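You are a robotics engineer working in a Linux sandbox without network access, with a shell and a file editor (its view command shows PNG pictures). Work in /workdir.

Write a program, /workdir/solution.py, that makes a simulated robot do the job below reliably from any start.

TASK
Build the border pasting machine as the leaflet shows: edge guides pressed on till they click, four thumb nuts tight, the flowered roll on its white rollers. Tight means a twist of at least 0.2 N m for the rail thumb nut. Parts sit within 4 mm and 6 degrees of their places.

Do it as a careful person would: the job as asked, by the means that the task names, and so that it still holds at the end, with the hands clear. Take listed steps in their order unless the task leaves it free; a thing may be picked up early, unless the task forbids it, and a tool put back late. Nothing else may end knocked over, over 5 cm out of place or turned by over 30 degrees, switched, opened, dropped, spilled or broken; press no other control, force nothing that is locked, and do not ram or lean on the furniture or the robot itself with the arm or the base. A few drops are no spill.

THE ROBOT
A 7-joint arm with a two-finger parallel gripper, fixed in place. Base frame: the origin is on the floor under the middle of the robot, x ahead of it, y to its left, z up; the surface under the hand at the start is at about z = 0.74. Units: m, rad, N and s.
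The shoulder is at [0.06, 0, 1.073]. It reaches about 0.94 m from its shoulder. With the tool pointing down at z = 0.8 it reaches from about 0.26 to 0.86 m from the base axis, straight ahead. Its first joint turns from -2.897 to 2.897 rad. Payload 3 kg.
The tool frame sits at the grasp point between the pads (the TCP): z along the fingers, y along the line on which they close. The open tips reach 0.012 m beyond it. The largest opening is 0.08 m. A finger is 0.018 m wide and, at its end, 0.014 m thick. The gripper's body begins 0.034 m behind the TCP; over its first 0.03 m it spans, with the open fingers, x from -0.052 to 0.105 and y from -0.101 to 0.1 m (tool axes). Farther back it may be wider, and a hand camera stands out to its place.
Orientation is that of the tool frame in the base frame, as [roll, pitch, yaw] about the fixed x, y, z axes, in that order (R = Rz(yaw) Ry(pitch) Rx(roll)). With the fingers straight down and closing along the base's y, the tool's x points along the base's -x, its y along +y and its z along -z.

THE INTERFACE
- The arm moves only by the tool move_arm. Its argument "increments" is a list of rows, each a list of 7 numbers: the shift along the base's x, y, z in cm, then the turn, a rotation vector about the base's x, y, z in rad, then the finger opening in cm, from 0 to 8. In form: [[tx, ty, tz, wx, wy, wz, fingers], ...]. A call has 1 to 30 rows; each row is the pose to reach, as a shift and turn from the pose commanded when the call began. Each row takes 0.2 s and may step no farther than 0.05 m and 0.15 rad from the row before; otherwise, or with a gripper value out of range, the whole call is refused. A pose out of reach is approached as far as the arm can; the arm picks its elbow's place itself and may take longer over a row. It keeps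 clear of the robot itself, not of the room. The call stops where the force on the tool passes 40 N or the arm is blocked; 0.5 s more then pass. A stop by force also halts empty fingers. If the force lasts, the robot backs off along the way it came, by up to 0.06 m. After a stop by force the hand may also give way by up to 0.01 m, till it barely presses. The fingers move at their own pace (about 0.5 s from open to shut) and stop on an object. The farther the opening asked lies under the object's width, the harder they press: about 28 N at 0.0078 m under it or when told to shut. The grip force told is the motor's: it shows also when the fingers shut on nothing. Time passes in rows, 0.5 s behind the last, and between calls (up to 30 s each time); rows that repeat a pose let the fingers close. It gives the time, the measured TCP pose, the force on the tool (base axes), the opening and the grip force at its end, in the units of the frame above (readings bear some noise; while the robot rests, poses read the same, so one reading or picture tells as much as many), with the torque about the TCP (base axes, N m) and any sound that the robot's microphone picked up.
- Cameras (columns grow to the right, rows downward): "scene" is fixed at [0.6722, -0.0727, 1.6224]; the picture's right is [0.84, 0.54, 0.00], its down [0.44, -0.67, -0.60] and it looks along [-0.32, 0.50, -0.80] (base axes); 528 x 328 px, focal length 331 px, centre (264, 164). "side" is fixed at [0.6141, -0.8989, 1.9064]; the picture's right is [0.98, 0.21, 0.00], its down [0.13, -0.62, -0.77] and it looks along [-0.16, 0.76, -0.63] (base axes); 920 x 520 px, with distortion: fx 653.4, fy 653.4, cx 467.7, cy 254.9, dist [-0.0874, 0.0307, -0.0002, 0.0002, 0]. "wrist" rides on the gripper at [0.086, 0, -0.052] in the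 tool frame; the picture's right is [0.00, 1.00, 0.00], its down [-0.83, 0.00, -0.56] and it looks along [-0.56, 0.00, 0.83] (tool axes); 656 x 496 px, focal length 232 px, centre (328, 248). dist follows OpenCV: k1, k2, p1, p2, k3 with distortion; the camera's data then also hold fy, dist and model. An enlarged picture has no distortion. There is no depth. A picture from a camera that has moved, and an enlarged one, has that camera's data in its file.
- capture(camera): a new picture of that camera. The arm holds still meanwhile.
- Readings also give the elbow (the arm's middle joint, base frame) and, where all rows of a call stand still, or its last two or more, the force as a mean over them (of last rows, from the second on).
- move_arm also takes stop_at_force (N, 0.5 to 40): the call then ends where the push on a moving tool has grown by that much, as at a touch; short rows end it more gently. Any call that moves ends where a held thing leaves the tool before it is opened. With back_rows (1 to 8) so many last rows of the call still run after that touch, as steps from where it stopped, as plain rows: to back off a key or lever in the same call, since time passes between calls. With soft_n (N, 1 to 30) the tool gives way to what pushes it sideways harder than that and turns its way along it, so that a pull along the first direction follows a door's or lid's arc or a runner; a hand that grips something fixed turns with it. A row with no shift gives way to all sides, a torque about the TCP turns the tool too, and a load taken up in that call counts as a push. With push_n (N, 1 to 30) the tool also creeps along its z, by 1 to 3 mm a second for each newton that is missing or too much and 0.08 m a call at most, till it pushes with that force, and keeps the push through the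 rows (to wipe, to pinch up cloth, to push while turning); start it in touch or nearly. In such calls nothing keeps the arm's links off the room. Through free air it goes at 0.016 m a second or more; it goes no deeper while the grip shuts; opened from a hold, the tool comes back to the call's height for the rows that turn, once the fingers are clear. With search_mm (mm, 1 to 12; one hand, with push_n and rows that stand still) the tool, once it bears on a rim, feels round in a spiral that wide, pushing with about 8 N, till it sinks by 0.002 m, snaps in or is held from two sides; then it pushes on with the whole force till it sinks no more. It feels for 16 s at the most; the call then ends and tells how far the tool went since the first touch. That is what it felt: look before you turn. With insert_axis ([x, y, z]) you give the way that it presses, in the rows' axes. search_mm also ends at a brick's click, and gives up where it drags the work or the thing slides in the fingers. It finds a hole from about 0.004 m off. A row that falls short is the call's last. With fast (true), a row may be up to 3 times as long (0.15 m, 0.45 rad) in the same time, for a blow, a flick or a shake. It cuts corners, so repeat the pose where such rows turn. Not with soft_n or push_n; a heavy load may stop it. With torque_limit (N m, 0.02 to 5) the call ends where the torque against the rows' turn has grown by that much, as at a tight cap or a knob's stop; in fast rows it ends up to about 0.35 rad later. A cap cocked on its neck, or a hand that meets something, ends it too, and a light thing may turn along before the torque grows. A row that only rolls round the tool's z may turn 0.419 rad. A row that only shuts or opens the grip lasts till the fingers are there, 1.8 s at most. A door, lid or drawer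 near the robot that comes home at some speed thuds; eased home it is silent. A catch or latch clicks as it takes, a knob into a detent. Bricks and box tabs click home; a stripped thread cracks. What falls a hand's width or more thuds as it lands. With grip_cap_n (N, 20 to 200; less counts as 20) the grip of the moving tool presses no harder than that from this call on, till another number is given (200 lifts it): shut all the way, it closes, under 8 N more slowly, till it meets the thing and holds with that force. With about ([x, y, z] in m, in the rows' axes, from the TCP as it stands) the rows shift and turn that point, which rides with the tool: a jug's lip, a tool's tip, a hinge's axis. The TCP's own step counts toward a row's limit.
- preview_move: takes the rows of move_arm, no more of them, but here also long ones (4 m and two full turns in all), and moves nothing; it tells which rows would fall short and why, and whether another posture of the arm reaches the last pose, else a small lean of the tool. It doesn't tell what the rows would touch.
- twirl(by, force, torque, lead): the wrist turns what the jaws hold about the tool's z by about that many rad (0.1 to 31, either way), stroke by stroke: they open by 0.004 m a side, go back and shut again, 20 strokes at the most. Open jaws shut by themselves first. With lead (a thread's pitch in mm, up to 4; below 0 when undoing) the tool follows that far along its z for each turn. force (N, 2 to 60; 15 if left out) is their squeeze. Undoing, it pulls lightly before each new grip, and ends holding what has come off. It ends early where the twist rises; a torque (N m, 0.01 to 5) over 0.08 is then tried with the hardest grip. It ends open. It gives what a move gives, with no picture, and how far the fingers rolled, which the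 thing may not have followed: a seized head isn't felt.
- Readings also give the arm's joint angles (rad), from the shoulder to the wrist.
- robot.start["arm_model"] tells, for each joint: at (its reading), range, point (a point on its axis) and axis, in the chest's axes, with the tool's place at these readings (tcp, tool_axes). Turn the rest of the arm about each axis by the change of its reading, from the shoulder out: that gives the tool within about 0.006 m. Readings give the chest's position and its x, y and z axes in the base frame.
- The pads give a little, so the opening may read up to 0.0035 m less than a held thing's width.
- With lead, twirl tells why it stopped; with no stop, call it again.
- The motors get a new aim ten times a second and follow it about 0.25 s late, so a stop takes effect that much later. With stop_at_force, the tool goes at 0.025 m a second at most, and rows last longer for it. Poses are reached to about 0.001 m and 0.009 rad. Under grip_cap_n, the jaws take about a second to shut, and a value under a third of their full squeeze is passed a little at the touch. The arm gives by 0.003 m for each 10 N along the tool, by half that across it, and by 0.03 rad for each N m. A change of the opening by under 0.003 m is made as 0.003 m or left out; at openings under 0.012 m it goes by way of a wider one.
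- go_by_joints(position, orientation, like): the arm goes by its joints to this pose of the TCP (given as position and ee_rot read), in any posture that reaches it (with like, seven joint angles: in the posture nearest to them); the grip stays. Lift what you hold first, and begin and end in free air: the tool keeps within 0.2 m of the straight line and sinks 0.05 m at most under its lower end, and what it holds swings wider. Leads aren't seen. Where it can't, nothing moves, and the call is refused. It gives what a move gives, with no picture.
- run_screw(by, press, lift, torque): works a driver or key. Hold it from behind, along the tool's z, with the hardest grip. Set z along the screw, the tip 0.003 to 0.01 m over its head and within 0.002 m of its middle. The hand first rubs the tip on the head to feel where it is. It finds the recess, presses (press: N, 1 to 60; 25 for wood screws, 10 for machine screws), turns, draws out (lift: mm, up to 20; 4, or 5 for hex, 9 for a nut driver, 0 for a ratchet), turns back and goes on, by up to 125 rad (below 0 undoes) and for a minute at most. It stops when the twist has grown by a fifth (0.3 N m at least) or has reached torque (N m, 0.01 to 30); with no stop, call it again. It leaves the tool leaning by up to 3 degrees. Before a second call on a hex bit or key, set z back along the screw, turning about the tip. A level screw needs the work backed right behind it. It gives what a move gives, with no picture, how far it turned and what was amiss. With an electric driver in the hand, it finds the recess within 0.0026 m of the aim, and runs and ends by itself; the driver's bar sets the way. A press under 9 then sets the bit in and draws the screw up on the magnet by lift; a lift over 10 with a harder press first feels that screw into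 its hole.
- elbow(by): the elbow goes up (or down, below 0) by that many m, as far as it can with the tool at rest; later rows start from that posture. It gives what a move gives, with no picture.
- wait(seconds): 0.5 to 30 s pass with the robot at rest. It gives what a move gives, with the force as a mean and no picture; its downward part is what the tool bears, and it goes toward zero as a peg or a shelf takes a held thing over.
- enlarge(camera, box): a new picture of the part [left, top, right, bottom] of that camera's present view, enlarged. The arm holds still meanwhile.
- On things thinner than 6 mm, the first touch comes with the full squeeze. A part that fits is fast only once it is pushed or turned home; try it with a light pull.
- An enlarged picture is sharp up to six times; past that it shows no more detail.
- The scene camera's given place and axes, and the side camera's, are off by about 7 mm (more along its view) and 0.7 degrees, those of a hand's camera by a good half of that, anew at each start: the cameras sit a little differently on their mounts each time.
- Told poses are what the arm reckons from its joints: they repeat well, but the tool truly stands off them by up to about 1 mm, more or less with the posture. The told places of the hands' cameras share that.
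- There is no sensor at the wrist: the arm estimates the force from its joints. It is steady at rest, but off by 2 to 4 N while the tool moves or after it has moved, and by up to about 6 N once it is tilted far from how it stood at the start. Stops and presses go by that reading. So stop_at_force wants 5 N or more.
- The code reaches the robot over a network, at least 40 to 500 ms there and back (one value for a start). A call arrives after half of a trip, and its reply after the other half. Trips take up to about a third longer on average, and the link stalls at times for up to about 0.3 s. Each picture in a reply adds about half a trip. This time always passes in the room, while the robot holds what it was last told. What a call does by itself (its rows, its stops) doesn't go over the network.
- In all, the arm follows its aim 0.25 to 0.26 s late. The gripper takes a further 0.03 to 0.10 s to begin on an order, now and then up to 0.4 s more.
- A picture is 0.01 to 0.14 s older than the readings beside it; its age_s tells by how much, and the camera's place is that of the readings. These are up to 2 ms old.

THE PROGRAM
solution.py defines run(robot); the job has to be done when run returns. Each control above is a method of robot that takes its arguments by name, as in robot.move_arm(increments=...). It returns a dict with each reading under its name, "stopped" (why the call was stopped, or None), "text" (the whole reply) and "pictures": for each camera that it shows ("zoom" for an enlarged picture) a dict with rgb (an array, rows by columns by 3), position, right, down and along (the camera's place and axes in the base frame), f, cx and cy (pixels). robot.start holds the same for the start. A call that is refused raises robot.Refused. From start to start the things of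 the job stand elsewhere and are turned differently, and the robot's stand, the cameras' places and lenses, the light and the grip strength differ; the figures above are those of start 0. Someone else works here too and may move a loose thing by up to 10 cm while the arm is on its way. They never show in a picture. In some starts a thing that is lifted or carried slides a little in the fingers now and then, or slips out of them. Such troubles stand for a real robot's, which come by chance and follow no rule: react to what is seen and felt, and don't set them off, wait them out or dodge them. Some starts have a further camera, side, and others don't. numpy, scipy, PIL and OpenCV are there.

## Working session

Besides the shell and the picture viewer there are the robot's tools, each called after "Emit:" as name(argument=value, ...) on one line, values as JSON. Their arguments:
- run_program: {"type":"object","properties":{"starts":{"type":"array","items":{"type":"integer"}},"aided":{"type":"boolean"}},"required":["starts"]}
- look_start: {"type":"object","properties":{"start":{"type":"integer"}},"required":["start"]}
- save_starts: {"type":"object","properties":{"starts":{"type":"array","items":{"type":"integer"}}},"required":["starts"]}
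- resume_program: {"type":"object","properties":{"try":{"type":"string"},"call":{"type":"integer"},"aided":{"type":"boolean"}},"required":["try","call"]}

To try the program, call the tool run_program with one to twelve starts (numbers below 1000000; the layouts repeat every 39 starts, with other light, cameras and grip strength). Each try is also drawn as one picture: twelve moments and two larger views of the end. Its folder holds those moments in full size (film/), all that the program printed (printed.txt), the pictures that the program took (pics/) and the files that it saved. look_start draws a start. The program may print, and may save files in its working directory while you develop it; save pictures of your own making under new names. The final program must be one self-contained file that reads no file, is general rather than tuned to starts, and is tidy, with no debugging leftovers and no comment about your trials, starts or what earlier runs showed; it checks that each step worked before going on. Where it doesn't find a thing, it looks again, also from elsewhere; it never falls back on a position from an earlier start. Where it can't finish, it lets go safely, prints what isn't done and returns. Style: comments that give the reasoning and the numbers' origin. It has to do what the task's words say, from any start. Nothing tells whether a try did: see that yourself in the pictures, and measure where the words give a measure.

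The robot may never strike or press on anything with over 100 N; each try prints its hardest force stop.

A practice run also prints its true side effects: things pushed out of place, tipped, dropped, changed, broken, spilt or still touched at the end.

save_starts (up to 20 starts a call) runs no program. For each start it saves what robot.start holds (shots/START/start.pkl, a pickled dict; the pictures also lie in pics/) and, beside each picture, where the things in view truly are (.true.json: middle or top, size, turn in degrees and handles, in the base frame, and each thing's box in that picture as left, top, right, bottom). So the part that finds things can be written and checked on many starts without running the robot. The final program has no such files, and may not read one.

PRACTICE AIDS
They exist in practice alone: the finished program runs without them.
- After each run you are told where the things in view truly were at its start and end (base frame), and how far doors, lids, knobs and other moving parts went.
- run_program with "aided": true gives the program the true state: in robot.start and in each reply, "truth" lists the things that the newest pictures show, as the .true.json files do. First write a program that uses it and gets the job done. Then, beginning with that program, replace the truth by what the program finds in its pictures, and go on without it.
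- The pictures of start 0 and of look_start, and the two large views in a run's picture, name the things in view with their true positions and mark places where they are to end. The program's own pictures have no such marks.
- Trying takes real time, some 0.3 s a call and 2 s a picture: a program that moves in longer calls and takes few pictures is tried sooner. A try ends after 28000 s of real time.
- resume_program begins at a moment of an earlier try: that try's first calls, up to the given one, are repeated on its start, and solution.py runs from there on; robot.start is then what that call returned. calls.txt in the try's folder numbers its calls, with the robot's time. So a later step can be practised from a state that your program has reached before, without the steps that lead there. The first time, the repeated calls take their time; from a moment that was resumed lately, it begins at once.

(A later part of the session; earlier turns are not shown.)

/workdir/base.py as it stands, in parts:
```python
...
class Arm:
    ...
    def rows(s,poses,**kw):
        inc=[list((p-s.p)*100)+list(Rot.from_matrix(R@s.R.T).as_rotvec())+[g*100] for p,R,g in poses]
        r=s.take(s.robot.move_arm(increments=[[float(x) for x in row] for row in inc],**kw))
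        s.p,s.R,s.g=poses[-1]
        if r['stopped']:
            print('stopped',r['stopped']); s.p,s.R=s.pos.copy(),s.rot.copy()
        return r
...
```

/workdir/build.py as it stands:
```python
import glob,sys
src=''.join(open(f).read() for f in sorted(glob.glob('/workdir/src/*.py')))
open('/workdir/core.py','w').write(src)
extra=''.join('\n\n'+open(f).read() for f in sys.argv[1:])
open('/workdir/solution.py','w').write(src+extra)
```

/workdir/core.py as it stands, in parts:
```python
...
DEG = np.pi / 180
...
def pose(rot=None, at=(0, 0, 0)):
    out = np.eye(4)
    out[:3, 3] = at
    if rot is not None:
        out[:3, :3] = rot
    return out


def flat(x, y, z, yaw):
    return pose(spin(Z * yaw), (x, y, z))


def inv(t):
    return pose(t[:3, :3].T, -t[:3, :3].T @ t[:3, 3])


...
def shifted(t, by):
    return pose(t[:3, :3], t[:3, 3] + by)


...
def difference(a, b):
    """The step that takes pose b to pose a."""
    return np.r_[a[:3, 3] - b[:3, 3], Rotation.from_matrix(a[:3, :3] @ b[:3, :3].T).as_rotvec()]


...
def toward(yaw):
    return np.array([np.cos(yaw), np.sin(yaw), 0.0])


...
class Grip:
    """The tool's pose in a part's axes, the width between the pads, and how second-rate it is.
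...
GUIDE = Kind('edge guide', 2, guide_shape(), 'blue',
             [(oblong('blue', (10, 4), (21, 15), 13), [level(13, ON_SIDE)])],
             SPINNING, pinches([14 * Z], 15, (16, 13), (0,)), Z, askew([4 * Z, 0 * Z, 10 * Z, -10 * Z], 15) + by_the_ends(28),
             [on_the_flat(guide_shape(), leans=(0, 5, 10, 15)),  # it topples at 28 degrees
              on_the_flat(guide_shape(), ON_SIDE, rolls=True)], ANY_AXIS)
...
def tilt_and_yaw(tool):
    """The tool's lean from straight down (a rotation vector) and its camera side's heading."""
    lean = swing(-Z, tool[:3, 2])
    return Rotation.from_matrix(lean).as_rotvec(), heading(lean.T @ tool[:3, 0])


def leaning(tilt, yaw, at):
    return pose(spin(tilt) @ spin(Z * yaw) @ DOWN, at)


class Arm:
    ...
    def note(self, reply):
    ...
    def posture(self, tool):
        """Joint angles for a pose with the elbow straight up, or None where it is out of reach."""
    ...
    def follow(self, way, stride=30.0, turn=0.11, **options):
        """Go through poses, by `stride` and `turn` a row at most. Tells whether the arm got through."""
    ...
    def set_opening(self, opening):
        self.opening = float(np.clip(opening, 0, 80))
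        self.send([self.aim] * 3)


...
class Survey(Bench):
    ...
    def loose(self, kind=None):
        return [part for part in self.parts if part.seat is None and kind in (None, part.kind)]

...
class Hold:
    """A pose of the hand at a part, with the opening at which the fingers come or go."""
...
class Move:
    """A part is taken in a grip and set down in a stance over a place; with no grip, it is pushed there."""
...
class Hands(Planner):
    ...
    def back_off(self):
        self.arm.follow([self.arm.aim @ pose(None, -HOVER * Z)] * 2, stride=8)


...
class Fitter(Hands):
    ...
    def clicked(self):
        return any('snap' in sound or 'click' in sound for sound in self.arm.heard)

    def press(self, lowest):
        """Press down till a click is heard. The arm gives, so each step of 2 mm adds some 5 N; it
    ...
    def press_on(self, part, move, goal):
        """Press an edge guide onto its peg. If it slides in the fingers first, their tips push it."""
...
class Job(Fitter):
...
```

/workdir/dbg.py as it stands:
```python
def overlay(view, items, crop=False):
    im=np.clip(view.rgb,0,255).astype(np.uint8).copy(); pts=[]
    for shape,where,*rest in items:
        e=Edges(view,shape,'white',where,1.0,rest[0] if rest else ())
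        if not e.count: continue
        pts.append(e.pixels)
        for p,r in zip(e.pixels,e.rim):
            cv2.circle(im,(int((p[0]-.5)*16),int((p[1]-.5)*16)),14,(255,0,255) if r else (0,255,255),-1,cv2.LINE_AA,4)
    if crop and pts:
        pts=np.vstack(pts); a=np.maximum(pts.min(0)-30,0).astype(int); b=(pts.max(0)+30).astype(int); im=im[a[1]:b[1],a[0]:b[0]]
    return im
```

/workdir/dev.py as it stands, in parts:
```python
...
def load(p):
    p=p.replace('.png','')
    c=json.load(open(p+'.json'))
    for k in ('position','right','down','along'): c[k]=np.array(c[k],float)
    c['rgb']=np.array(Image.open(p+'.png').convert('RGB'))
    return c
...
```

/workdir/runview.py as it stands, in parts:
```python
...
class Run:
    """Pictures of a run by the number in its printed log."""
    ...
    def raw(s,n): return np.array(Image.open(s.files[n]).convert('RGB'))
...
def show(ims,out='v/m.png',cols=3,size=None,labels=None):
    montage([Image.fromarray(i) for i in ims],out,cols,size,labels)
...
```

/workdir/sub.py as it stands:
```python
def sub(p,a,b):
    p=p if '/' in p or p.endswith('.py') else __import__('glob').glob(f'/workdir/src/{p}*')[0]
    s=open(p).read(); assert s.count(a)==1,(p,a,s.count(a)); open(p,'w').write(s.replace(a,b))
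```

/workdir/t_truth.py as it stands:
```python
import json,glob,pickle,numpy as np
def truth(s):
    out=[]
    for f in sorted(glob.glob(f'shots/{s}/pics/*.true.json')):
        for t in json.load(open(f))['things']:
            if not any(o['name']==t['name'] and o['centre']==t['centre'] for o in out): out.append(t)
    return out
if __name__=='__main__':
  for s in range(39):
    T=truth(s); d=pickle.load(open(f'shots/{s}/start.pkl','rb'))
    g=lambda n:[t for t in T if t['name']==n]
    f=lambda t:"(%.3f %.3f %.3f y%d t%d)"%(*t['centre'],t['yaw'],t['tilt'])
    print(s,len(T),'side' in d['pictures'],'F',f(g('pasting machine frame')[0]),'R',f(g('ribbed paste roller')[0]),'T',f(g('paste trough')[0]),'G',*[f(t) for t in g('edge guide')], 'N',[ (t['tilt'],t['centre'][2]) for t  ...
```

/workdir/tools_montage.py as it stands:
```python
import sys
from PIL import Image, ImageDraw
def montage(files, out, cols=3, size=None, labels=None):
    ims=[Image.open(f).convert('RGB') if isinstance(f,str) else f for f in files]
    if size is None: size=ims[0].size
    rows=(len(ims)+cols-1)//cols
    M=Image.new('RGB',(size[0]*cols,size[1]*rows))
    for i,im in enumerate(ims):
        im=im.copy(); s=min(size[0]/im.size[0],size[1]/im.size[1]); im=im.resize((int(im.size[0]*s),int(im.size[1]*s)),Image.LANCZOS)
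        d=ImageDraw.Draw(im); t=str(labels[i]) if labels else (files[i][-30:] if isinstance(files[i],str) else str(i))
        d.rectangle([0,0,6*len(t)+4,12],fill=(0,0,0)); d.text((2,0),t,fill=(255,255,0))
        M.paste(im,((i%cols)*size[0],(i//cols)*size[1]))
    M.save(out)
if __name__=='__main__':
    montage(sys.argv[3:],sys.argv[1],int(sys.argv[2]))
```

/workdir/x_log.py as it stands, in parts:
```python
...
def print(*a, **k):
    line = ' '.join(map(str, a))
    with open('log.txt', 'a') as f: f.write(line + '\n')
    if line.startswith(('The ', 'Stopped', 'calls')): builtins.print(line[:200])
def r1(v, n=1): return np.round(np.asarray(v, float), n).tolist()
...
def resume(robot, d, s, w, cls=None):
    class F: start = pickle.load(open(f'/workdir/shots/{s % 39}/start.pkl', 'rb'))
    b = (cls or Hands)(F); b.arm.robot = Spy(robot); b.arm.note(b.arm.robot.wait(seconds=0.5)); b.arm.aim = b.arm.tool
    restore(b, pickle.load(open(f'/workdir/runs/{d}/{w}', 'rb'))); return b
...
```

```bash
cd /workdir && grep -n "tighten\|twirl" runs/030_start55/log.txt | tail -16 | cut -c1-330; echo; sed -n '/== step 7/,/== step 8/p' runs/030_start59/log.txt | cut -c1-200
```

```text
322:   #732 twirl rows=0 {'by': 31, 'lead': 1.0, 'torque': 0.25} t=1588 z=841.2 F=[0.6, -0.8, 1.2] w=39.2 q3=1.91  ['mean force: [0.79, -0.64, 1.11]', 'fingers rolled: 12.584', 'strokes: 7']
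323:   tighten -0.02 [0.19, 0.28, 0.29, 0.3, 0.26, 0.31, 0.27, 0.23, 0.22, 0.21, 0.15, 0.07, 0.02, -0.01, 0.07, 0.17] gives 0.33
357:   #827 twirl rows=0 {'by': 31, 'lead': 1.0, 'torque': 0.25} t=1806 z=841.3 F=[0.5, 0.1, 0.0] w=38.9 q3=1.89  ['mean force: [0.43, -0.22, 0.04]', 'fingers rolled: 17.977', 'strokes: 7']
358:   #828 twirl rows=0 {'by': 31, 'lead': 1.0, 'torque': 0.25} t=1876 z=838.3 F=[1.7, -1.4, 0.9] w=38.9 q3=1.89  ['mean force: [1.72, -1.46, 1.04]', 'fingers rolled: 18.85', 'strokes: 7']
359:   #829 twirl rows=0 {'by': 31, 'lead': 1.0, 'torque': 0.25} t=1897 z=837.5 F=[1.9, 0.0, -0.3] w=38.9 q3=2.16 the twist at the wrist rose to the torque asked for ['mean force: [2.06, 0.05, -0.24]', 'fingers rolled: 0.733', 'strokes: 2', 'stopped: the twist at the wrist rose to the torque asked for']
360:   tighten 0.05 [0.2, 0.15, 0.12, 0.15, 0.04, 0.03, 0.2, 0.29, 0.33, 0.34, 0.22, 0.17, 0.28, 0.26, 0.24, 0.15] gives 0.29
394:   #924 twirl rows=0 {'by': 31, 'lead': 1.0, 'torque': 0.25} t=2118 z=843.0 F=[1.0, 0.5, 0.6] w=38.9 q3=2.48  ['mean force: [1.17, 0.51, 0.45]', 'fingers rolled: 13.788', 'strokes: 6']
395:   #925 twirl rows=0 {'by': 31, 'lead': 1.0, 'torque': 0.25} t=2185 z=841.3 F=[1.6, -0.9, 1.4] w=38.9 q3=2.49  ['mean force: [1.56, -0.75, 0.47]', 'fingers rolled: 15.149', 'strokes: 6']
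396:   #926 twirl rows=0 {'by': 31, 'lead': 1.0, 'torque': 0.25} t=2246 z=840.9 F=[0.4, -0.3, 1.2] w=38.5 q3=2.30 the twist at the wrist rose to the torque asked for ['mean force: [0.18, -0.41, 1.14]', 'fingers rolled: 10.734', 'strokes: 8', 'stopped: the twist at the wrist rose to the torque asked for']
397:   tighten 0.05 [0.18, 0.22, 0.19, 0.15, 0.11, 0.08, 0.03, 0.18, 0.3, 0.35, 0.28, 0.31, 0.2, 0.23, 0.2, 0.25] gives 0.3
429:   #1017 twirl rows=0 {'by': 31, 'lead': 1.0, 'torque': 0.25} t=2454 z=842.8 F=[0.9, 0.2, 0.6] w=38.9 q3=1.91  ['mean force: [1.21, 0.36, 0.22]', 'fingers rolled: 18.151', 'strokes: 7']
430:   #1018 twirl rows=0 {'by': 31, 'lead': 1.0, 'torque': 0.25} t=2522 z=841.6 F=[0.4, 0.0, 0.3] w=38.9 q3=1.87  ['mean force: [0.41, -0.01, 0.3]', 'fingers rolled: 18.675', 'strokes: 7']
431:   #1019 twirl rows=0 {'by': 31, 'lead': 1.0, 'torque': 0.25} t=2558 z=841.6 F=[0.0, 0.4, 1.8] w=38.9 q3=1.56 the twist at the wrist rose to the torque asked for ['mean force: [0.13, 0.25, 1.93]', 'fingers rolled: 3.351', 'strokes: 4', 'stopped: the twist at the wrist rose to the torque asked for']
432:   tighten 0.19 [0.25, 0.27, 0.18, 0.13, 0.1, 0.09, 0.16, 0.2, 0.27, 0.24, 0.34, 0.24, 0.27, 0.31, 0.27, 0.2] gives 0.15
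433:   #1044 twirl rows=0 {'by': 31, 'lead': 1.0, 'torque': 0.25} t=2655 z=843.4 F=[0.8, 0.3, 0.5] w=39.8 q3=1.82  ['mean force: [0.64, -0.1, 1.06]', 'fingers rolled: 16.581', 'strokes: 6']
434:   tighten 0.09 [0.05, 0.16, 0.22, 0.31, 0.29, 0.19, 0.21, 0.21, 0.19, 0.18, 0.19, 0.05, 0.06, -0.03, 0.0, 0.11] gives 0.22

== step 7 edge guide from call 461
edge guide g1.4 [0.9 x0 y0 o36] [1.5 x0 y0 o36] halt1 daring 0.0 call 461 3s at [247.0, 753.0, 748.0]
   fit check_part blue pic464 n=1 q=0.90 d=[0.4, 0.1, 0.0] r=[-0.2, -0.3, -0.2]
   fit check_part blue pic467 n=2 q=0.92 d=[0.4, 0.1, 0.1] r=[-0.2, -0.3, -0.3]
   board [-1.8, -1.1, 0.0]
   grip pic472 q=0.85 d=[0.0, 0.0, 0.1] r=[-0.1, 0.0, 0.4] w=27.6 learn
   grip pic475 q=0.91 d=[-0.2, -0.0, 0.1] r=[-0.1, -0.0, 0.0] w=27.6 imprint
   grip pic478 q=0.86 d=[-0.3, 0.0, 0.1] r=[-0.1, -0.0, 0.0] w=27.6 imprint
   lowered [0.2, 0.7, 0.5] F [-1.5, -1.0, 0.1]
   #481 move_arm rows=8 {'fast': True} t=962 z=764.1 F=[-0.6, -0.3, -1.3] w=57.5 q3=-0.00  
   grip pic486 q=0.85 d=[-0.2, 0.2, -1.0] r=[-0.5, -0.2, 0.8] w=13.3 learn
   grip pic489 q=0.89 d=[-0.1, 0.0, 0.1] r=[0.0, 0.1, -0.0] w=13.3 imprint
   grip pic493 q=0.82 d=[-0.1, -0.0, 0.1] r=[-0.0, 0.1, 0.0] w=13.3 imprint
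   lowered [0.1, 0.1, 0.4] F [-0.7, -1.4, 0.6]
   fit recognise blue pic503 n=2 q=0.86 d=[0.0, 0.0, -0.0] r=[-0.0, 0.0, 0.3]
edge guide g0.0 [0.0 x0 y0 o27] [1.0 x0 y0 o23] seat daring 0.0 call 503 0s at [371.0, 564.0, 762.0]
   fit check_part blue pic506 n=1 q=0.84 d=[-0.6, -0.6, 0.0] r=[-0.0, 0.0, 0.0]
   fit check_part blue pic509 n=2 q=0.86 d=[-0.2, -0.3, 0.1] r=[0.0, 0.1, 0.0]
   board [1.8, 1.6, -0.0]
   grip pic514 q=0.80 d=[0.3, 0.5, -0.3] r=[-0.0, -0.1, -0.0] w=14.0 learn
   grip pic517 q=0.85 d=[-0.0, -0.0, -0.0] r=[-0.1, -0.0, -0.0] w=14.0 imprint
   fit fit_frame green pic520 n=1 q=0.79 d=[-1.1, 1.7, 0.0] r=[0.0, -0.0, -0.1]
   fit fit_frame green pic523 n=2 q=0.78 d=[-0.9, 1.5, 0.1] r=[0.1, 0.0, -0.1]
   grip pic525 q=0.81 d=[0.4, 0.0, -0.2] r=[-0.1, 0.0, -0.0] w=14.0 imprint
   #527 move_arm rows=24 {'stop_at_force': 7.0} t=1047 z=813.9 F=[-0.9, -1.3, 0.3] w=14.0 q3=-0.09 stopped in row 24: the force on the tool changed by as much as was asked; the commanded po 
   lowered [0.4, -0.1, 2.0] F [-0.9, -1.3, 0.3]
edge guide: the edge guide did not click
   fit recognise blue pic552 n=2 q=0.32 d=[0.1, 0.0, -0.2] r=[-3.2, -2.2, -0.0]
   #568 move_arm rows=15 {} t=1124 z=1093.9 F=[-1.2, 0.0, 1.2] w=0.0 q3=0.24 stopped in row 13: the held thing left the tool; the commanded pose is now the measured on ['heard: thud, thud']
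edge guide: the arm was held up on its way (stopped in row 13: the held thing left the tool; the commanded pose is now the measured one)
   board [2.0, 1.1, 0.1]
   board [3.4, -1.8, 0.1]
   fit recognise brass pic598 n=2 q=0.82 d=[0.1, -0.1, -0.2] r=[-0.4, -0.0, -0.2]
   fit recognise brass pic604 n=2 q=0.81 d=[-0.1, 0.0, 0.2] r=[0.3, -0.1, 20.7]
   fit recognise brass pic610 n=2 q=0.81 d=[-0.0, -0.0, 0.1] r=[0.3, -0.1, 21.4]
   fit recognise white pic616 n=2 q=0.77 d=[0.0, 0.0, 0.0] r=[0.0, -0.0, -0.0]
   fit recognise white pic622 n=2 q=0.73 d=[-0.0, -0.0, 0.1] r=[-0.1, 0.1, -0.0]
   fit recognise brass pic628 n=2 q=0.81 d=[-0.0, -0.0, 0.0] r=[-0.0, 0.0, 13.0]
   fit recognise blue pic634 n=2 q=0.81 d=[0.0, 0.0, -0.1] r=[6.6, 4.9, -0.0]
   fit recognise white pic640 n=2 q=0.92 d=[-0.0, 0.0, -0.0] r=[19.3, 18.7, -0.0]
edge guide shove: [55.0, 44.0] [0.5 x0 y15 o13] [0.5 x0 y15 o13] seat daring 0.0 call 640 10s at [365.0, 453.0, 748.0]
   fit check_part blue pic643 n=1 q=0.82 d=[0.3, -1.4, 0.1] r=[0.0, -0.1, -0.4]
   fit check_part blue pic646 n=2 q=0.81 d=[0.6, -1.3, 0.1] r=[0.0, -0.1, -0.4]
   board [0.6, -0.7, -0.3]
   fit recognise blue pic657 n=2 q=0.91 d=[-0.0, -0.0, 0.0] r=[7.7, 5.9, -0.0]
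edge guide g1.0 [1.1 x0 y0 o20] [0.3 x0 y0 o23] halt1 daring 0.0 call 657 3s at [416.0, 494.0, 748.0]
   fit check_part blue pic660 n=1 q=0.85 d=[-0.0, 0.7, -0.2] r=[0.0, -0.1, -0.0]
   fit check_part blue pic663 n=2 q=0.90 d=[0.2, 0.4, -0.1] r=[0.1, -0.2, 0.0]
   board [-1.0, 1.6, 0.4]
   grip pic668 q=0.75 d=[0.1, 0.3, -0.1] r=[0.0, 0.3, 1.1] w=13.8 learn
   grip pic671 q=0.84 d=[-0.0, 0.0, 0.0] r=[-0.0, 0.1, -0.0] w=13.8 imprint
   grip pic674 q=0.81 d=[-0.2, -0.0, 0.1] r=[0.0, -0.0, -0.0] w=13.8 imprint
   lowered [0.1, 0.3, 0.2] F [-1.2, -0.6, 0.9]
   #677 move_arm rows=4 {'fast': True} t=1380 z=764.1 F=[-1.4, -1.1, -0.3] w=58.2 q3=0.13  
   grip pic682 q=0.80 d=[-0.3, 0.1, 1.0] r=[0.3, 7.1, 1.0] w=13.8 learn
   grip pic685 q=0.85 d=[-0.1, 0.0, 0.0] r=[-0.0, 0.0, -0.1] w=13.8 imprint
   grip pic688 q=0.92 d=[0.2, 0.0, -0.2] r=[0.0, -0.1, 0.0] w=13.8 imprint
   lowered [0.0, 0.1, 0.2] F [-1.5, -0.6, 1.0]
   fit recognise blue pic698 n=2 q=0.87 d=[-0.0, 0.0, -0.0] r=[0.0, -0.0, 3.6]
edge guide g0.0 [0.0 x0 y0 o27] [1.0 x0 y0 o23] seat daring 0.0 call 698 0s at [391.0, 570.0, 762.0]
   fit check_part blue pic701 n=1 q=0.81 d=[-0.8, -0.9, -0.2] r=[-0.0, 0.0, 0.0]
   fit check_part blue pic704 n=2 q=0.86 d=[-0.3, -0.7, 0.2] r=[-0.0, 0.0, 0.0]
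   board [-1.8, -1.7, -0.2]
   grip pic709 q=0.82 d=[0.0, 0.3, -0.4] r=[-0.0, -0.1, 0.0] w=14.0 learn
   grip pic712 q=0.86 d=[-0.1, 0.0, 0.0] r=[-0.0, 0.0, -0.0] w=14.0 imprint
   fit fit_frame green pic715 n=1 q=0.80 d=[-0.8, 1.2, 0.1] r=[0.0, -0.0, 0.1]
   fit fit_frame green pic718 n=2 q=0.81 d=[-0.6, 1.0, 0.1] r=[0.1, 0.0, 0.1]
   grip pic720 q=0.80 d=[0.3, 0.0, -0.1] r=[-0.2, 0.2, -0.0] w=14.0 imprint
   #722 move_arm rows=24 {'stop_at_force': 7.0} t=1460 z=813.4 F=[-1.2, -0.4, 1.3] w=14.0 q3=-0.12 stopped in row 24: the force on the tool changed by as much as was asked; the commanded po 
   lowered [-0.1, -0.2, 1.6] F [-1.2, -0.4, 1.3]
   #727 move_arm rows=3 {} t=1467 z=811.3 F=[-4.7, -3.8, 19.0] w=14.0 q3=-0.11  ['heard: snap']
   fit fit_frame green pic736 n=2 q=0.86 d=[0.0, -0.2, 0.0] r=[0.1, 0.0, -0.1]
   fit check_seat blue pic736 n=2 q=0.81 d=[-0.4, -0.2, 1.3] r=[0.4, -0.1, 0.0]
== step 8 rail from call 736
```

```bash
cd /workdir && grep -h "tighten" runs/02[789]*/log.txt runs/030*/log.txt | cut -c1-200 | sort -k22 -n | awk '{print $NF}' | sort -n | tr '\n' ' '
```

```text
0.15 0.22 0.28 0.29 0.29 0.29 0.3 0.3 0.32 0.32 0.32 0.33 0.33 0.34 0.35 0.36 0.37 0.37 0.38 0.38 0.38 0.38 0.41 0.42 0.42 0.43 0.43 0.46 0.47 0.47 0.47 0.47 0.5 0.5 0.5 0.5 0.5 0.51 0.51 0.51 0.52 0.52 0.53 0.53 0.55 0.55 0.58 0.59 0.66 23.9 24.1 24.3 24.3 28.8 29.1 29.2 29.3 30.6 30.7 30.8 31.2 31.3 31.9 31.9 32.4 38.8 38.9 39.3 39.3 
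```

```bash
cd /workdir && sed -n '525,570p' runs/030_start59/calls.txt | tr '\n' ';'; ls runs/030_start59 | head -30; python - <<'E'
from runview import *
R=Run('030_start59'); ns=[n for n in R.files if 512<=n<=572]; print(ns)
for n in ns: print(n, np.round(np.array(R.tools[n][0])*1000,1), R.tools[n][2])
show([R.raw(n) for n in ns],cols=4,size=(492,372),labels=ns)
E
```

```text
525 1039.7 s enlarge;526 1041.1 s move_arm;527 1046.7 s move_arm;528 1048.1 s move_arm;529 1049.5 s move_arm;530 1050.9 s move_arm;531 1052.2 s move_arm;532 1053.6 s move_arm;533 1055.0 s move_arm;534 1056.3 s move_arm;535 1057.7 s move_arm;536 1059.0 s move_arm;537 1060.4 s move_arm;538 1061.5 s move_arm;539 1064.1 s move_arm;540 1065.8 s move_arm;541 1067.5 s move_arm;542 1069.0 s move_arm;543 1070.4 s move_arm;544 1071.8 s move_arm;545 1073.0 s move_arm;546 1074.7 s move_arm;547 1078.1 s move_arm;548 1079.3 s wait;549 1079.5 s enlarge;550 1084.5 s move_arm;551 1085.7 s wait;552 1085.9 s enlarge;553 1096.1 s move_arm;554 1097.5 s wait;555 1097.7 s enlarge;556 1103.2 s move_arm;557 1104.5 s wait;558 1104.7 s enlarge;559 1108.8 s move_arm;560 1110.0 s wait;561 1110.3 s enlarge;562 1114.1 s move_arm;563 1115.4 s wait;564 1115.7 s enlarge;565 1119.7 s move_arm;566 1121.0 s wait;567 1121.2 s enlarge;568 1124.5 s move_arm;569 1127.9 s move_arm;570 1129.2 s wait;calls.txt
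film
film.png
log.txt
pics
printed.txt
solution.py
tools.pkl
w_1.pkl
w_10.pkl
w_11.pkl
w_12.pkl
w_13.pkl
w_14.pkl
w_2.pkl
w_3.pkl
w_4.pkl
w_5.pkl
w_6.pkl
w_7.pkl
w_8.pkl
w_9.pkl
w_stock.pkl
[514, 517, 520, 523, 525, 549, 552, 555, 558, 561, 564, 567, 571]
514 [370.1 563.9 772.7] 0.014
517 [370.  563.9 782.4] 0.014
520 [485.8 394.3 883. ] 0.014
523 [434.6 353.5 847.9] 0.014
525 [434.6 353.5 847.9] 0.014
549 [440.  356.6 897.5] 0.0131
552 [435.6 360.3 897.3] 0.0131
555 [428.9 357.  996.7] 0.0131
558 [434.9 349.1 997.1] 0.0131
561 [ 217.8  302.9 1093.2] 0.0133
564 [  64.5  484.8 1093.4] 0.0133
567 [ 234.2  646.6 1092.9] 0.0133
571 [ 224.2  387.2 1093.6] 0.0
```

View /workdir/v/m.png

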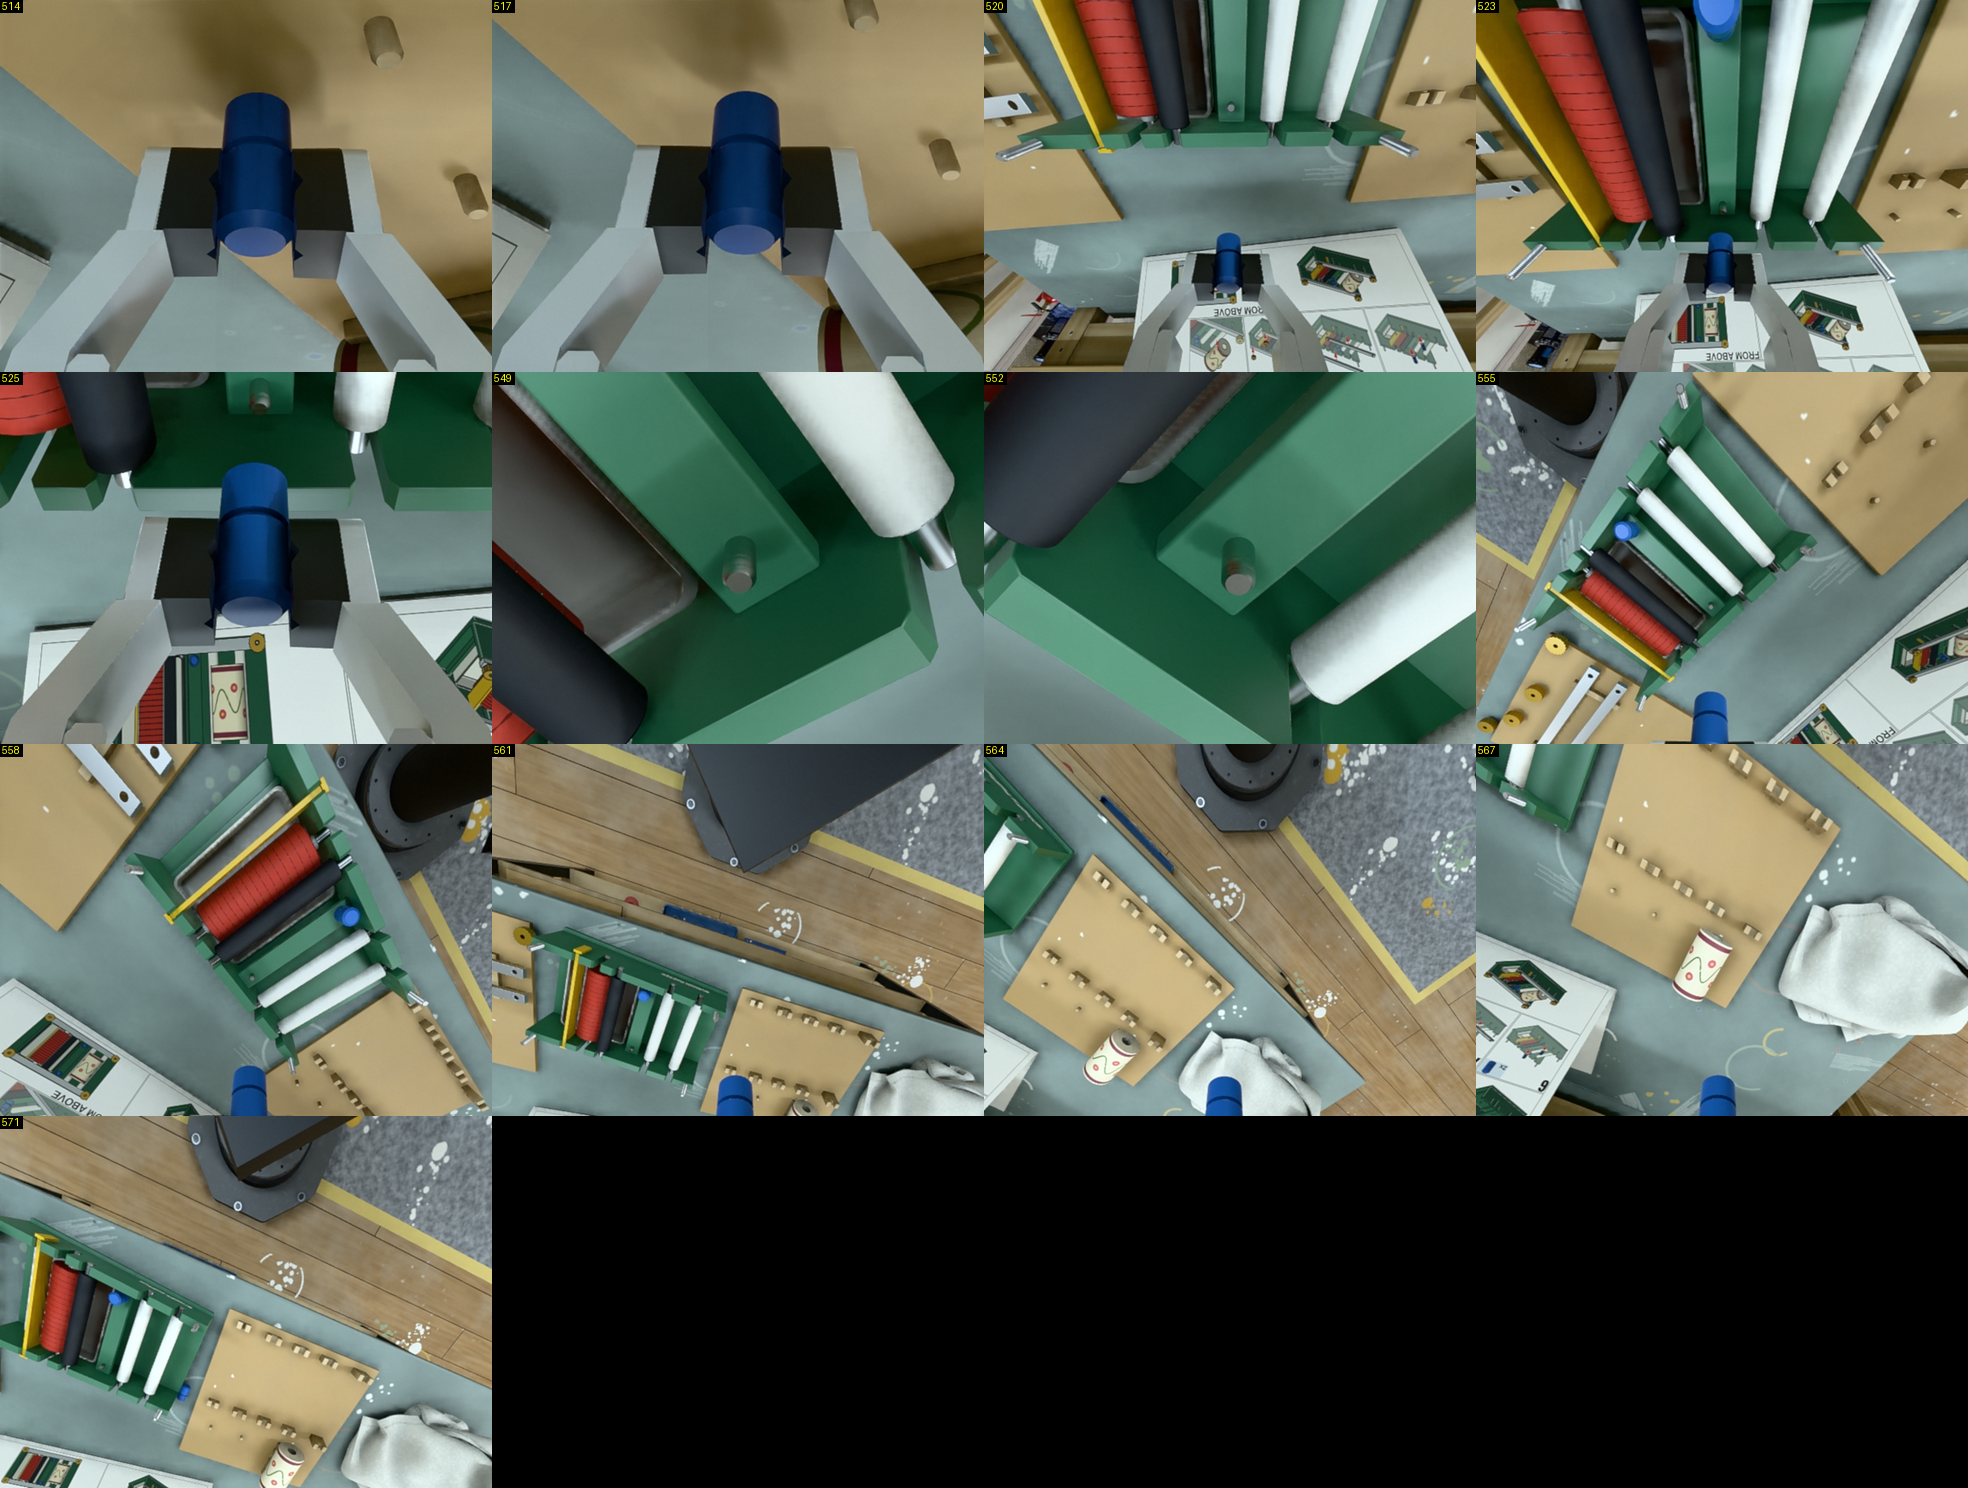

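```bash
cd /workdir && cat > x_try.py <<'E'
def run(robot):
    class F: start = pickle.load(open('/workdir/shots/20/start.pkl', 'rb'))
    b = Job(F); arm = b.arm; arm.robot = robot; arm.note(robot.start); arm.aim = arm.tool; arm.opening = 6
    say = lambda s: builtins.print(s, 'aim', r1(arm.aim[:3, 3]), 'tool', r1(arm.tool[:3, 3]), 'F', r1(arm.force), 'w', r1(arm.width), arm.stopped, arm.heard)
    say('start')
    for i in range(10):
        arm.follow([shifted(arm.aim, -2 * Z)], stride=1); say(i)
E
python build.py x_log.py x_try.py; grep -h "snap" runs/02[6789]*/log.txt runs/030*/log.txt | sed 's/.*F=//' | cut -c1-22 | tr '\n' ' '
```

```text
[-6.0, -5.0, 17.7] w=1 [-3.5, -6.8, 15.5] w=1 [-3.4, -6.7, 14.2] w=1 [-2.2, -3.4, 15.6] w=1 [-5.5, -7.3, 12.2] w=1 [-4.0, -6.4, 16.6] w=1 [-5.9, -7.3, 22.2] w=1 [-4.8, -3.8, 13.1] w=1 [-7.9, -6.3, 21.4] w=1 [-3.1, -6.4, 13.9] w=1 [-4.2, -7.1, 12.1] w=1 [-4.4, -6.8, 18.5] w=1 [-3.5, -5.1, 14.7] w=1 [-6.8, -7.5, 23.5] w=1 [-4.5, -5.6, 16.1] w=1 [-5.5, -7.8, 20.8] w=1 [-5.1, -8.5, 21.4] w=1 [-5.6, -9.5, 23.2] w=1 [-7.5, -6.9, 21.1] w=1 [-5.7, -3.6, 17.9] w=1 [-3.5, -4.9, 17.4] w=1 [-4.1, -5.3, 15.2] w=1 [-7.2, -4.8, 17.8] w=1 [-3.7, -9.0, 21.9] w=1 [-4.5, -9.7, 21.5] w=1 [-2.3, -7.2, 14.4] w=1 [-2.4, -5.5, 12.7] w=1 [-4.0, -3.3, 15.0] w=1 [-4.8, -6.4, 18.2] w=1 [-6.7, -8.8, 21.9] w=1 [-6.3, -9.6, 22.1] w=1 [-7.4, -5.5, 21.1] w=1 [-7.0, -5.5, 17.9] w=1 [-2.6, -2.8, 13.7] w=1 [-4.6, -2.7, 17.4] w=1 [-2.4, -4.8, 14.6] w=1 [-4.7, -3.8, 19.0] w=1 [-4.8, -6.1, 18.9] w=1 [-1.0, -6.3, 17.9] w=1 
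```

Emit:
resume_program(try="030_start59", call=527)

```text
start 59: the program ran to its end; ended at 1061 s after 10 calls; force stops 0; side effects: pm guide0 is still touched; picture: runs/032_start59/film.png
truly, at the start (base frame, m): pasting machine frame middle [0.404, 0.308, 0.789], turned -51.0 degrees; ribbed paste roller middle [0.137, 0.58, 0.776], turned -45.0 degrees; press roller middle [0.178, 0.539, 0.764], turned -45.0 degrees; idler roller middle [0.212, 0.505, 0.762], turned -45.0 degrees; idler roller middle [0.245, 0.472, 0.762], turned -45.0 degrees; wiper bar middle [0.279, 0.438, 0.764], turned -45.0 degrees; flowered border roll middle [0.267, 0.655, 0.773], turned -45.0 degrees; paste trough middle [0.687, 0.253, 0.76], turned 166.0 degrees; keeper rail middle [0.61, 0.093, 0.76], turned -45.0 degrees; keeper rail middle [0.64, 0.124, 0.76], turned -45.0 degrees; edge guide middle [0.248, 0.753, 0.747], turned 60.0 degrees; edge guide middle [0.416, 0.554, 0.755], turned -48.0 degrees; rail thumb nut middle [0.613, -0.035, 0.747], turned -68.0 degrees; rail thumb nut middle [0.553, 0.079, 0.755], turned -45.0 degrees; rail thumb nut middle [0.597, 0.024, 0.755], turned 8.0 degrees; rail thumb nut middle [0.478, 0.144, 0.755], turned -130.0 degrees
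truly, at the end (base frame, m): pasting machine frame middle [0.404, 0.308, 0.789], turned -51.0 degrees; ribbed paste roller middle [0.436, 0.27, 0.783], turned -51.0 degrees; press roller middle [0.419, 0.291, 0.803], turned -51.0 degrees; idler roller middle [0.348, 0.377, 0.79], turned -51.0 degrees; idler roller middle [0.375, 0.344, 0.79], turned -51.0 degrees; wiper bar middle [0.452, 0.25, 0.798], turned -51.0 degrees; flowered border roll middle [0.266, 0.656, 0.773], turned -45.0 degrees; paste trough middle [0.438, 0.27, 0.763], turned 129.0 degrees; keeper rail middle [0.61, 0.093, 0.76], turned -45.0 degrees; keeper rail middle [0.64, 0.124, 0.76], turned -45.0 degrees; edge guide middle [0.436, 0.355, 0.803], turned -129.0 degrees; edge guide middle [0.353, 0.287, 0.802], turned -95.0 degrees; rail thumb nut middle [0.613, -0.035, 0.747], turned -68.0 degrees; rail thumb nut middle [0.553, 0.079, 0.755], turned -45.0 degrees; rail thumb nut middle [0.597, 0.024, 0.755], turned 8.0 degrees; rail thumb nut middle [0.478, 0.144, 0.755], turned -130.0 degrees
start aim [434.3, 354.8, 813.8] tool [434.3, 354.8, 813.8] F [-0.9, -1.3, 0.3] w 14.0 stopped in row 24: the force on the tool changed by as much as was asked; the commanded pose now lies on the row's line, as far along as the tool got []
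0 aim [434.3, 354.8, 811.8] tool [434.4, 354.8, 813.7] F [-1.7, -2.0, 4.3] w 14.0 None []
1 aim [434.3, 354.8, 809.8] tool [434.4, 354.8, 813.6] F [-3.2, -3.4, 8.9] w 14.0 None []
2 aim [434.3, 354.8, 807.8] tool [434.6, 355.0, 813.4] F [-3.9, -4.3, 13.0] w 14.0 None []
3 aim [434.3, 354.8, 805.8] tool [435.4, 355.5, 812.8] F [-1.6, -3.9, 14.8] w 14.0 None []
4 aim [434.3, 354.8, 803.8] tool [436.0, 355.6, 812.0] F [-1.7, -2.1, 15.6] w 14.0 None []
5 aim [434.3, 354.8, 801.8] tool [436.3, 355.7, 809.7] F [-1.8, -2.0, 16.0] w 14.5 None []
6 aim [434.3, 354.8, 799.8] tool [436.3, 355.7, 809.4] F [-1.3, -3.1, 20.6] w 14.3 None []
7 aim [436.3, 355.7, 809.4] tool [436.3, 355.7, 809.4] F [-2.9, -4.5, 25.5] w 14.3 None []
8 aim [436.3, 355.7, 807.4] tool [436.3, 355.7, 809.4] F [-4.2, -5.9, 30.1] w 14.3 None []
9 aim [436.3, 355.7, 805.4] tool [436.3, 355.7, 809.3] F [-5.7, -7.3, 35.0] w 14.3 None []
```

```bash
cd /workdir && cp -r src src_bak8 && python - <<'E'
from sub import sub
sub('30',"""        through = not self.stopped and np.linalg.norm(difference(rows[-1], self.tool)[:3]) < 10
""","""        giving = 0.5 * np.linalg.norm(self.force)  # a push holds the arm back by so many mm
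        through = not self.stopped and np.linalg.norm(difference(rows[-1], self.tool)[:3]) < 10 + giving
""")
sub('30',"""    def rest(self):""","""    def right_elbow(self, may_rise):
        \"\"\"Many turns of the wrist let the elbow sink to one side. And as the upper arm passes the
        upright, the first and third joints can swing round against each other, up to their stops.
        They are turned back high over everything, since the tool strays and sinks by 50 meanwhile.\"\"\"
        if abs(self.joints[2]) > 1:
            self.note(self.robot.elbow(by=0.3))
        if abs(self.joints[2]) > 1.5 and may_rise:
            azimuth = self.azimuth(self.tool[:3, 3])
            high = leaning(0 * Z, azimuth + np.pi, self.points[0] + 520 * toward(azimuth) + 20 * Z)
            self.follow([shifted(self.aim, (high - self.aim)[2, 3] * Z)])
            self.follow([pose(self.aim[:3, :3], high[:3, 3])])
            self.note(self.robot.go_by_joints(position=(high[:3, 3] / 1000).tolist(), like=self.posture(high).tolist(),
                                              orientation=Rotation.from_matrix(high[:3, :3]).as_euler('xyz').tolist()))
            self.aim = high

    def rest(self):""")
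sub('40',"""        if abs(arm.joints[2]) > 1:  # many turns of the wrist let the elbow sink to one side
            arm.note(arm.robot.elbow(by=0.3))
""","""        arm.right_elbow(may_rise=self.load is None or self.load.held.troubles)
""")
sub('70',"""        \"\"\"Press down till a click is heard. The arm gives, so each step of 2 mm adds some 5 N; it
        would stop by itself at 40 N.\"\"\"
        arm = self.arm
        for _ in range(10):
            if self.clicked() or arm.force[2] > 35 or arm.tool[2, 3] < lowest:
                break
            arm.follow([shifted(arm.aim, -2 * Z)], stride=1)
        arm.follow([arm.tool] * 2)
""","""        \"\"\"Press down till a click is heard. The arm gives, so each step of 2 mm adds some 5 N; it
        would stop by itself at 40 N. Its joints also give outward, which would cock the part: each
        step takes back the sideways drift, and the sideways push at 0.35 mm a newton.\"\"\"
        arm, start, idle = self.arm, self.arm.tool, self.arm.force
        for _ in range(12):
            if self.clicked() or arm.force[2] > 34 or arm.tool[2, 3] < lowest:
                break
            back = ((start - arm.tool)[:3, 3] + 0.35 * (arm.force - idle)) * (1, 1, 0)
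            arm.follow([shifted(arm.aim, back - 2 * Z)], stride=1.2)
        arm.follow([pose(start[:3, :3], arm.tool[:3, 3])] * 2)
""")
E
cat > x_try.py <<'E'
def run(robot):
    b = resume(robot, '030_start59', 20, 'w_7.pkl', Job); arm = b.arm; arm.opening = 6
    note = arm.note
    def spy(r):
        note(r); builtins.print('aim', r1(arm.aim[:3, 3]), 'tool', r1(arm.tool[:3, 3]), r1(tilt_and_yaw(arm.tool)[0] / DEG), 'F', r1(arm.force), 'w', r1(arm.width), (arm.stopped or '')[:20], arm.heard); return r
    arm.note = spy
    b.press(809)
    arm.set_opening(23); b.back_off()
E
python build.py x_log.py x_try.py
```

```text
(no output)
```

Emit:
resume_program(try="030_start59", call=527)

```text
start 59: the program ran to its end; ended at 1060 s after 10 calls; force stops 0; side effects: none; picture: runs/033_start59/film.png
truly, at the start (base frame, m): pasting machine frame middle [0.404, 0.308, 0.789], turned -51.0 degrees; ribbed paste roller middle [0.137, 0.58, 0.776], turned -45.0 degrees; press roller middle [0.178, 0.539, 0.764], turned -45.0 degrees; idler roller middle [0.212, 0.505, 0.762], turned -45.0 degrees; idler roller middle [0.245, 0.472, 0.762], turned -45.0 degrees; wiper bar middle [0.279, 0.438, 0.764], turned -45.0 degrees; flowered border roll middle [0.267, 0.655, 0.773], turned -45.0 degrees; paste trough middle [0.687, 0.253, 0.76], turned 166.0 degrees; keeper rail middle [0.61, 0.093, 0.76], turned -45.0 degrees; keeper rail middle [0.64, 0.124, 0.76], turned -45.0 degrees; edge guide middle [0.248, 0.753, 0.747], turned 60.0 degrees; edge guide middle [0.416, 0.554, 0.755], turned -48.0 degrees; rail thumb nut middle [0.613, -0.035, 0.747], turned -68.0 degrees; rail thumb nut middle [0.553, 0.079, 0.755], turned -45.0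 degrees; rail thumb nut middle [0.597, 0.024, 0.755], turned 8.0 degrees; rail thumb nut middle [0.478, 0.144, 0.755], turned -130.0 degrees
truly, at the end (base frame, m): pasting machine frame middle [0.404, 0.308, 0.789], turned -51.0 degrees; ribbed paste roller middle [0.436, 0.27, 0.783], turned -51.0 degrees; press roller middle [0.419, 0.291, 0.803], turned -51.0 degrees; idler roller middle [0.348, 0.377, 0.79], turned -51.0 degrees; idler roller middle [0.375, 0.344, 0.79], turned -51.0 degrees; wiper bar middle [0.452, 0.25, 0.798], turned -51.0 degrees; flowered border roll middle [0.266, 0.656, 0.773], turned -45.0 degrees; paste trough middle [0.438, 0.27, 0.763], turned 129.0 degrees; keeper rail middle [0.61, 0.093, 0.76], turned -45.0 degrees; keeper rail middle [0.64, 0.124, 0.76], turned -45.0 degrees; edge guide middle [0.435, 0.354, 0.802], turned -129.0 degrees; edge guide middle [0.353, 0.287, 0.802], turned -95.0 degrees; rail thumb nut middle [0.613, -0.035, 0.747], turned -68.0 degrees; rail thumb nut middle [0.553, 0.079, 0.755], turned -45.0 degrees; rail thumb nut middle [0.597, 0.024, 0.755], turned 8.0 degrees; rail thumb nut middle [0.478, 0.144, 0.755], turned -130.0 degrees
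aim [434.3, 354.8, 813.8] tool [434.4, 354.8, 813.7] [0.1, -0.2, 0.0] F [-1.8, -2.1, 4.3] w 14.0  []
aim [434.3, 354.8, 811.8] tool [434.4, 354.8, 813.6] [0.1, -0.2, 0.0] F [-3.1, -3.4, 8.9] w 14.0  []
aim [433.9, 354.5, 809.8] tool [434.4, 354.7, 813.6] [0.2, -0.3, 0.0] F [-1.7, -2.1, 12.6] w 14.0  []
aim [433.0, 353.7, 807.8] tool [434.2, 354.8, 813.5] [0.3, -0.5, 0.0] F [-0.8, -2.4, 16.5] w 14.0  []
aim [432.6, 353.5, 805.8] tool [434.4, 354.6, 812.2] [0.4, -0.6, 0.0] F [-0.5, -0.6, 15.8] w 14.3  []
aim [432.8, 353.1, 803.8] tool [434.1, 354.3, 811.1] [0.3, -0.5, 0.0] F [-2.7, -4.1, 17.6] w 14.0  ['heard: snap']
aim [432.8, 353.5, 801.8] tool [434.2, 354.3, 811.1] [0.1, -0.1, 0.0] F [-1.0, -1.0, -1.2] w 14.0  ['heard: snap']
aim [434.1, 354.3, 811.1] tool [434.1, 354.3, 811.1] [0.1, -0.1, 0.0] F [-1.4, -1.0, -0.6] w 23.0  ['heard: snap']
aim [434.1, 354.3, 811.1] tool [434.3, 354.2, 838.7] [0.1, -0.1, 0.0] F [-0.5, -0.4, -0.9] w 23.0  ['heard: snap']
```

```bash
cd /workdir && cat > x_try.py <<'E'
def run(robot):
    b = resume(robot, '030_start59', 20, 'w_7.pkl', Job); arm = b.arm; arm.opening = 6
    note = arm.note
    def spy(r):
        note(r); builtins.print('tool', r1(arm.tool[:3, 3]), r1(tilt_and_yaw(arm.tool)[0] / DEG), 'F', r1(arm.force), 'w', r1(arm.width), (arm.stopped or '')[:20], arm.heard); return r
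    arm.note = spy
    part = b.loose(GUIDE)[0]; goal = flat(434.3, 354.8, 802, 0); part.held = Grip(inv(shifted(goal, 1.8 * Z)) @ arm.tool, 15, 0); b.load = part
    press, n = b.press, []
    def skip(lowest):
        n.append(1)
        if len(n) > 1: press(lowest)
    b.press = skip
    b.press_on(part, Move(0, None, None, Hold(0, None, 23), None, None), goal)
E
python build.py x_log.py x_try.py
```

```text
(no output)
```

Emit:
resume_program(try="030_start59", call=527)

```text
start 59: the program ran to its end; ended at 1065 s after 12 calls; force stops 0; side effects: none; picture: runs/034_start59/film.png
truly, at the start (base frame, m): pasting machine frame middle [0.404, 0.308, 0.789], turned -51.0 degrees; ribbed paste roller middle [0.137, 0.58, 0.776], turned -45.0 degrees; press roller middle [0.178, 0.539, 0.764], turned -45.0 degrees; idler roller middle [0.212, 0.505, 0.762], turned -45.0 degrees; idler roller middle [0.245, 0.472, 0.762], turned -45.0 degrees; wiper bar middle [0.279, 0.438, 0.764], turned -45.0 degrees; flowered border roll middle [0.267, 0.655, 0.773], turned -45.0 degrees; paste trough middle [0.687, 0.253, 0.76], turned 166.0 degrees; keeper rail middle [0.61, 0.093, 0.76], turned -45.0 degrees; keeper rail middle [0.64, 0.124, 0.76], turned -45.0 degrees; edge guide middle [0.248, 0.753, 0.747], turned 60.0 degrees; edge guide middle [0.416, 0.554, 0.755], turned -48.0 degrees; rail thumb nut middle [0.613, -0.035, 0.747], turned -68.0 degrees; rail thumb nut middle [0.553, 0.079, 0.755], turned -45.0 degrees; rail thumb nut middle [0.597, 0.024, 0.755], turned 8.0 degrees; rail thumb nut middle [0.478, 0.144, 0.755], turned -130.0 degrees
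truly, at the end (base frame, m): pasting machine frame middle [0.404, 0.308, 0.789], turned -51.0 degrees; ribbed paste roller middle [0.436, 0.27, 0.783], turned -51.0 degrees; press roller middle [0.419, 0.291, 0.803], turned -51.0 degrees; idler roller middle [0.348, 0.377, 0.79], turned -51.0 degrees; idler roller middle [0.375, 0.344, 0.79], turned -51.0 degrees; wiper bar middle [0.452, 0.25, 0.798], turned -51.0 degrees; flowered border roll middle [0.266, 0.656, 0.773], turned -45.0 degrees; paste trough middle [0.438, 0.27, 0.763], turned 129.0 degrees; keeper rail middle [0.61, 0.093, 0.76], turned -45.0 degrees; keeper rail middle [0.64, 0.124, 0.76], turned -45.0 degrees; edge guide middle [0.435, 0.354, 0.802], turned -128.0 degrees; edge guide middle [0.353, 0.287, 0.802], turned -95.0 degrees; rail thumb nut middle [0.613, -0.035, 0.747], turned -68.0 degrees; rail thumb nut middle [0.553, 0.079, 0.755], turned -45.0 degrees; rail thumb nut middle [0.597, 0.024, 0.755], turned 8.0 degrees; rail thumb nut middle [0.478, 0.144, 0.755], turned -130.0 degrees
tool [434.3, 354.8, 813.8] [0.0, -0.1, 0.0] F [-0.6, -0.9, -0.6] w 23.0  []
tool [434.4, 354.6, 841.3] [-0.0, -0.1, 0.0] F [-0.5, -1.2, -2.0] w 23.0  []
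tool [434.5, 354.6, 841.3] [0.0, -0.1, 0.0] F [-0.5, -1.1, -2.1] w 0.0  []
tool [434.9, 354.8, 829.3] [0.0, -0.1, 0.0] F [-1.3, -0.5, 0.3] w 0.0 stopped in row 11: t []
tool [435.0, 355.0, 829.2] [0.0, -0.1, 0.0] F [-1.6, -1.1, 4.4] w 0.0  []
tool [434.9, 354.8, 829.2] [0.2, -0.2, 0.0] F [-1.8, -1.3, 8.5] w 0.0  []
tool [435.1, 354.8, 829.1] [0.2, -0.2, 0.0] F [-2.3, -1.7, 12.5] w 0.0  []
tool [435.2, 355.0, 829.0] [0.3, -0.3, 0.0] F [-3.2, -2.7, 17.2] w 0.0  []
tool [434.6, 354.6, 828.1] [0.3, -0.5, 0.0] F [-3.3, -1.8, 18.6] w 0.0  ['heard: snap']
tool [434.6, 354.6, 828.2] [0.1, -0.1, 0.0] F [-1.9, -1.6, 0.3] w 0.0  ['heard: snap']
tool [434.4, 354.5, 856.1] [0.0, -0.1, 0.0] F [-0.3, 0.1, -0.8] w 0.0  ['heard: snap']
```

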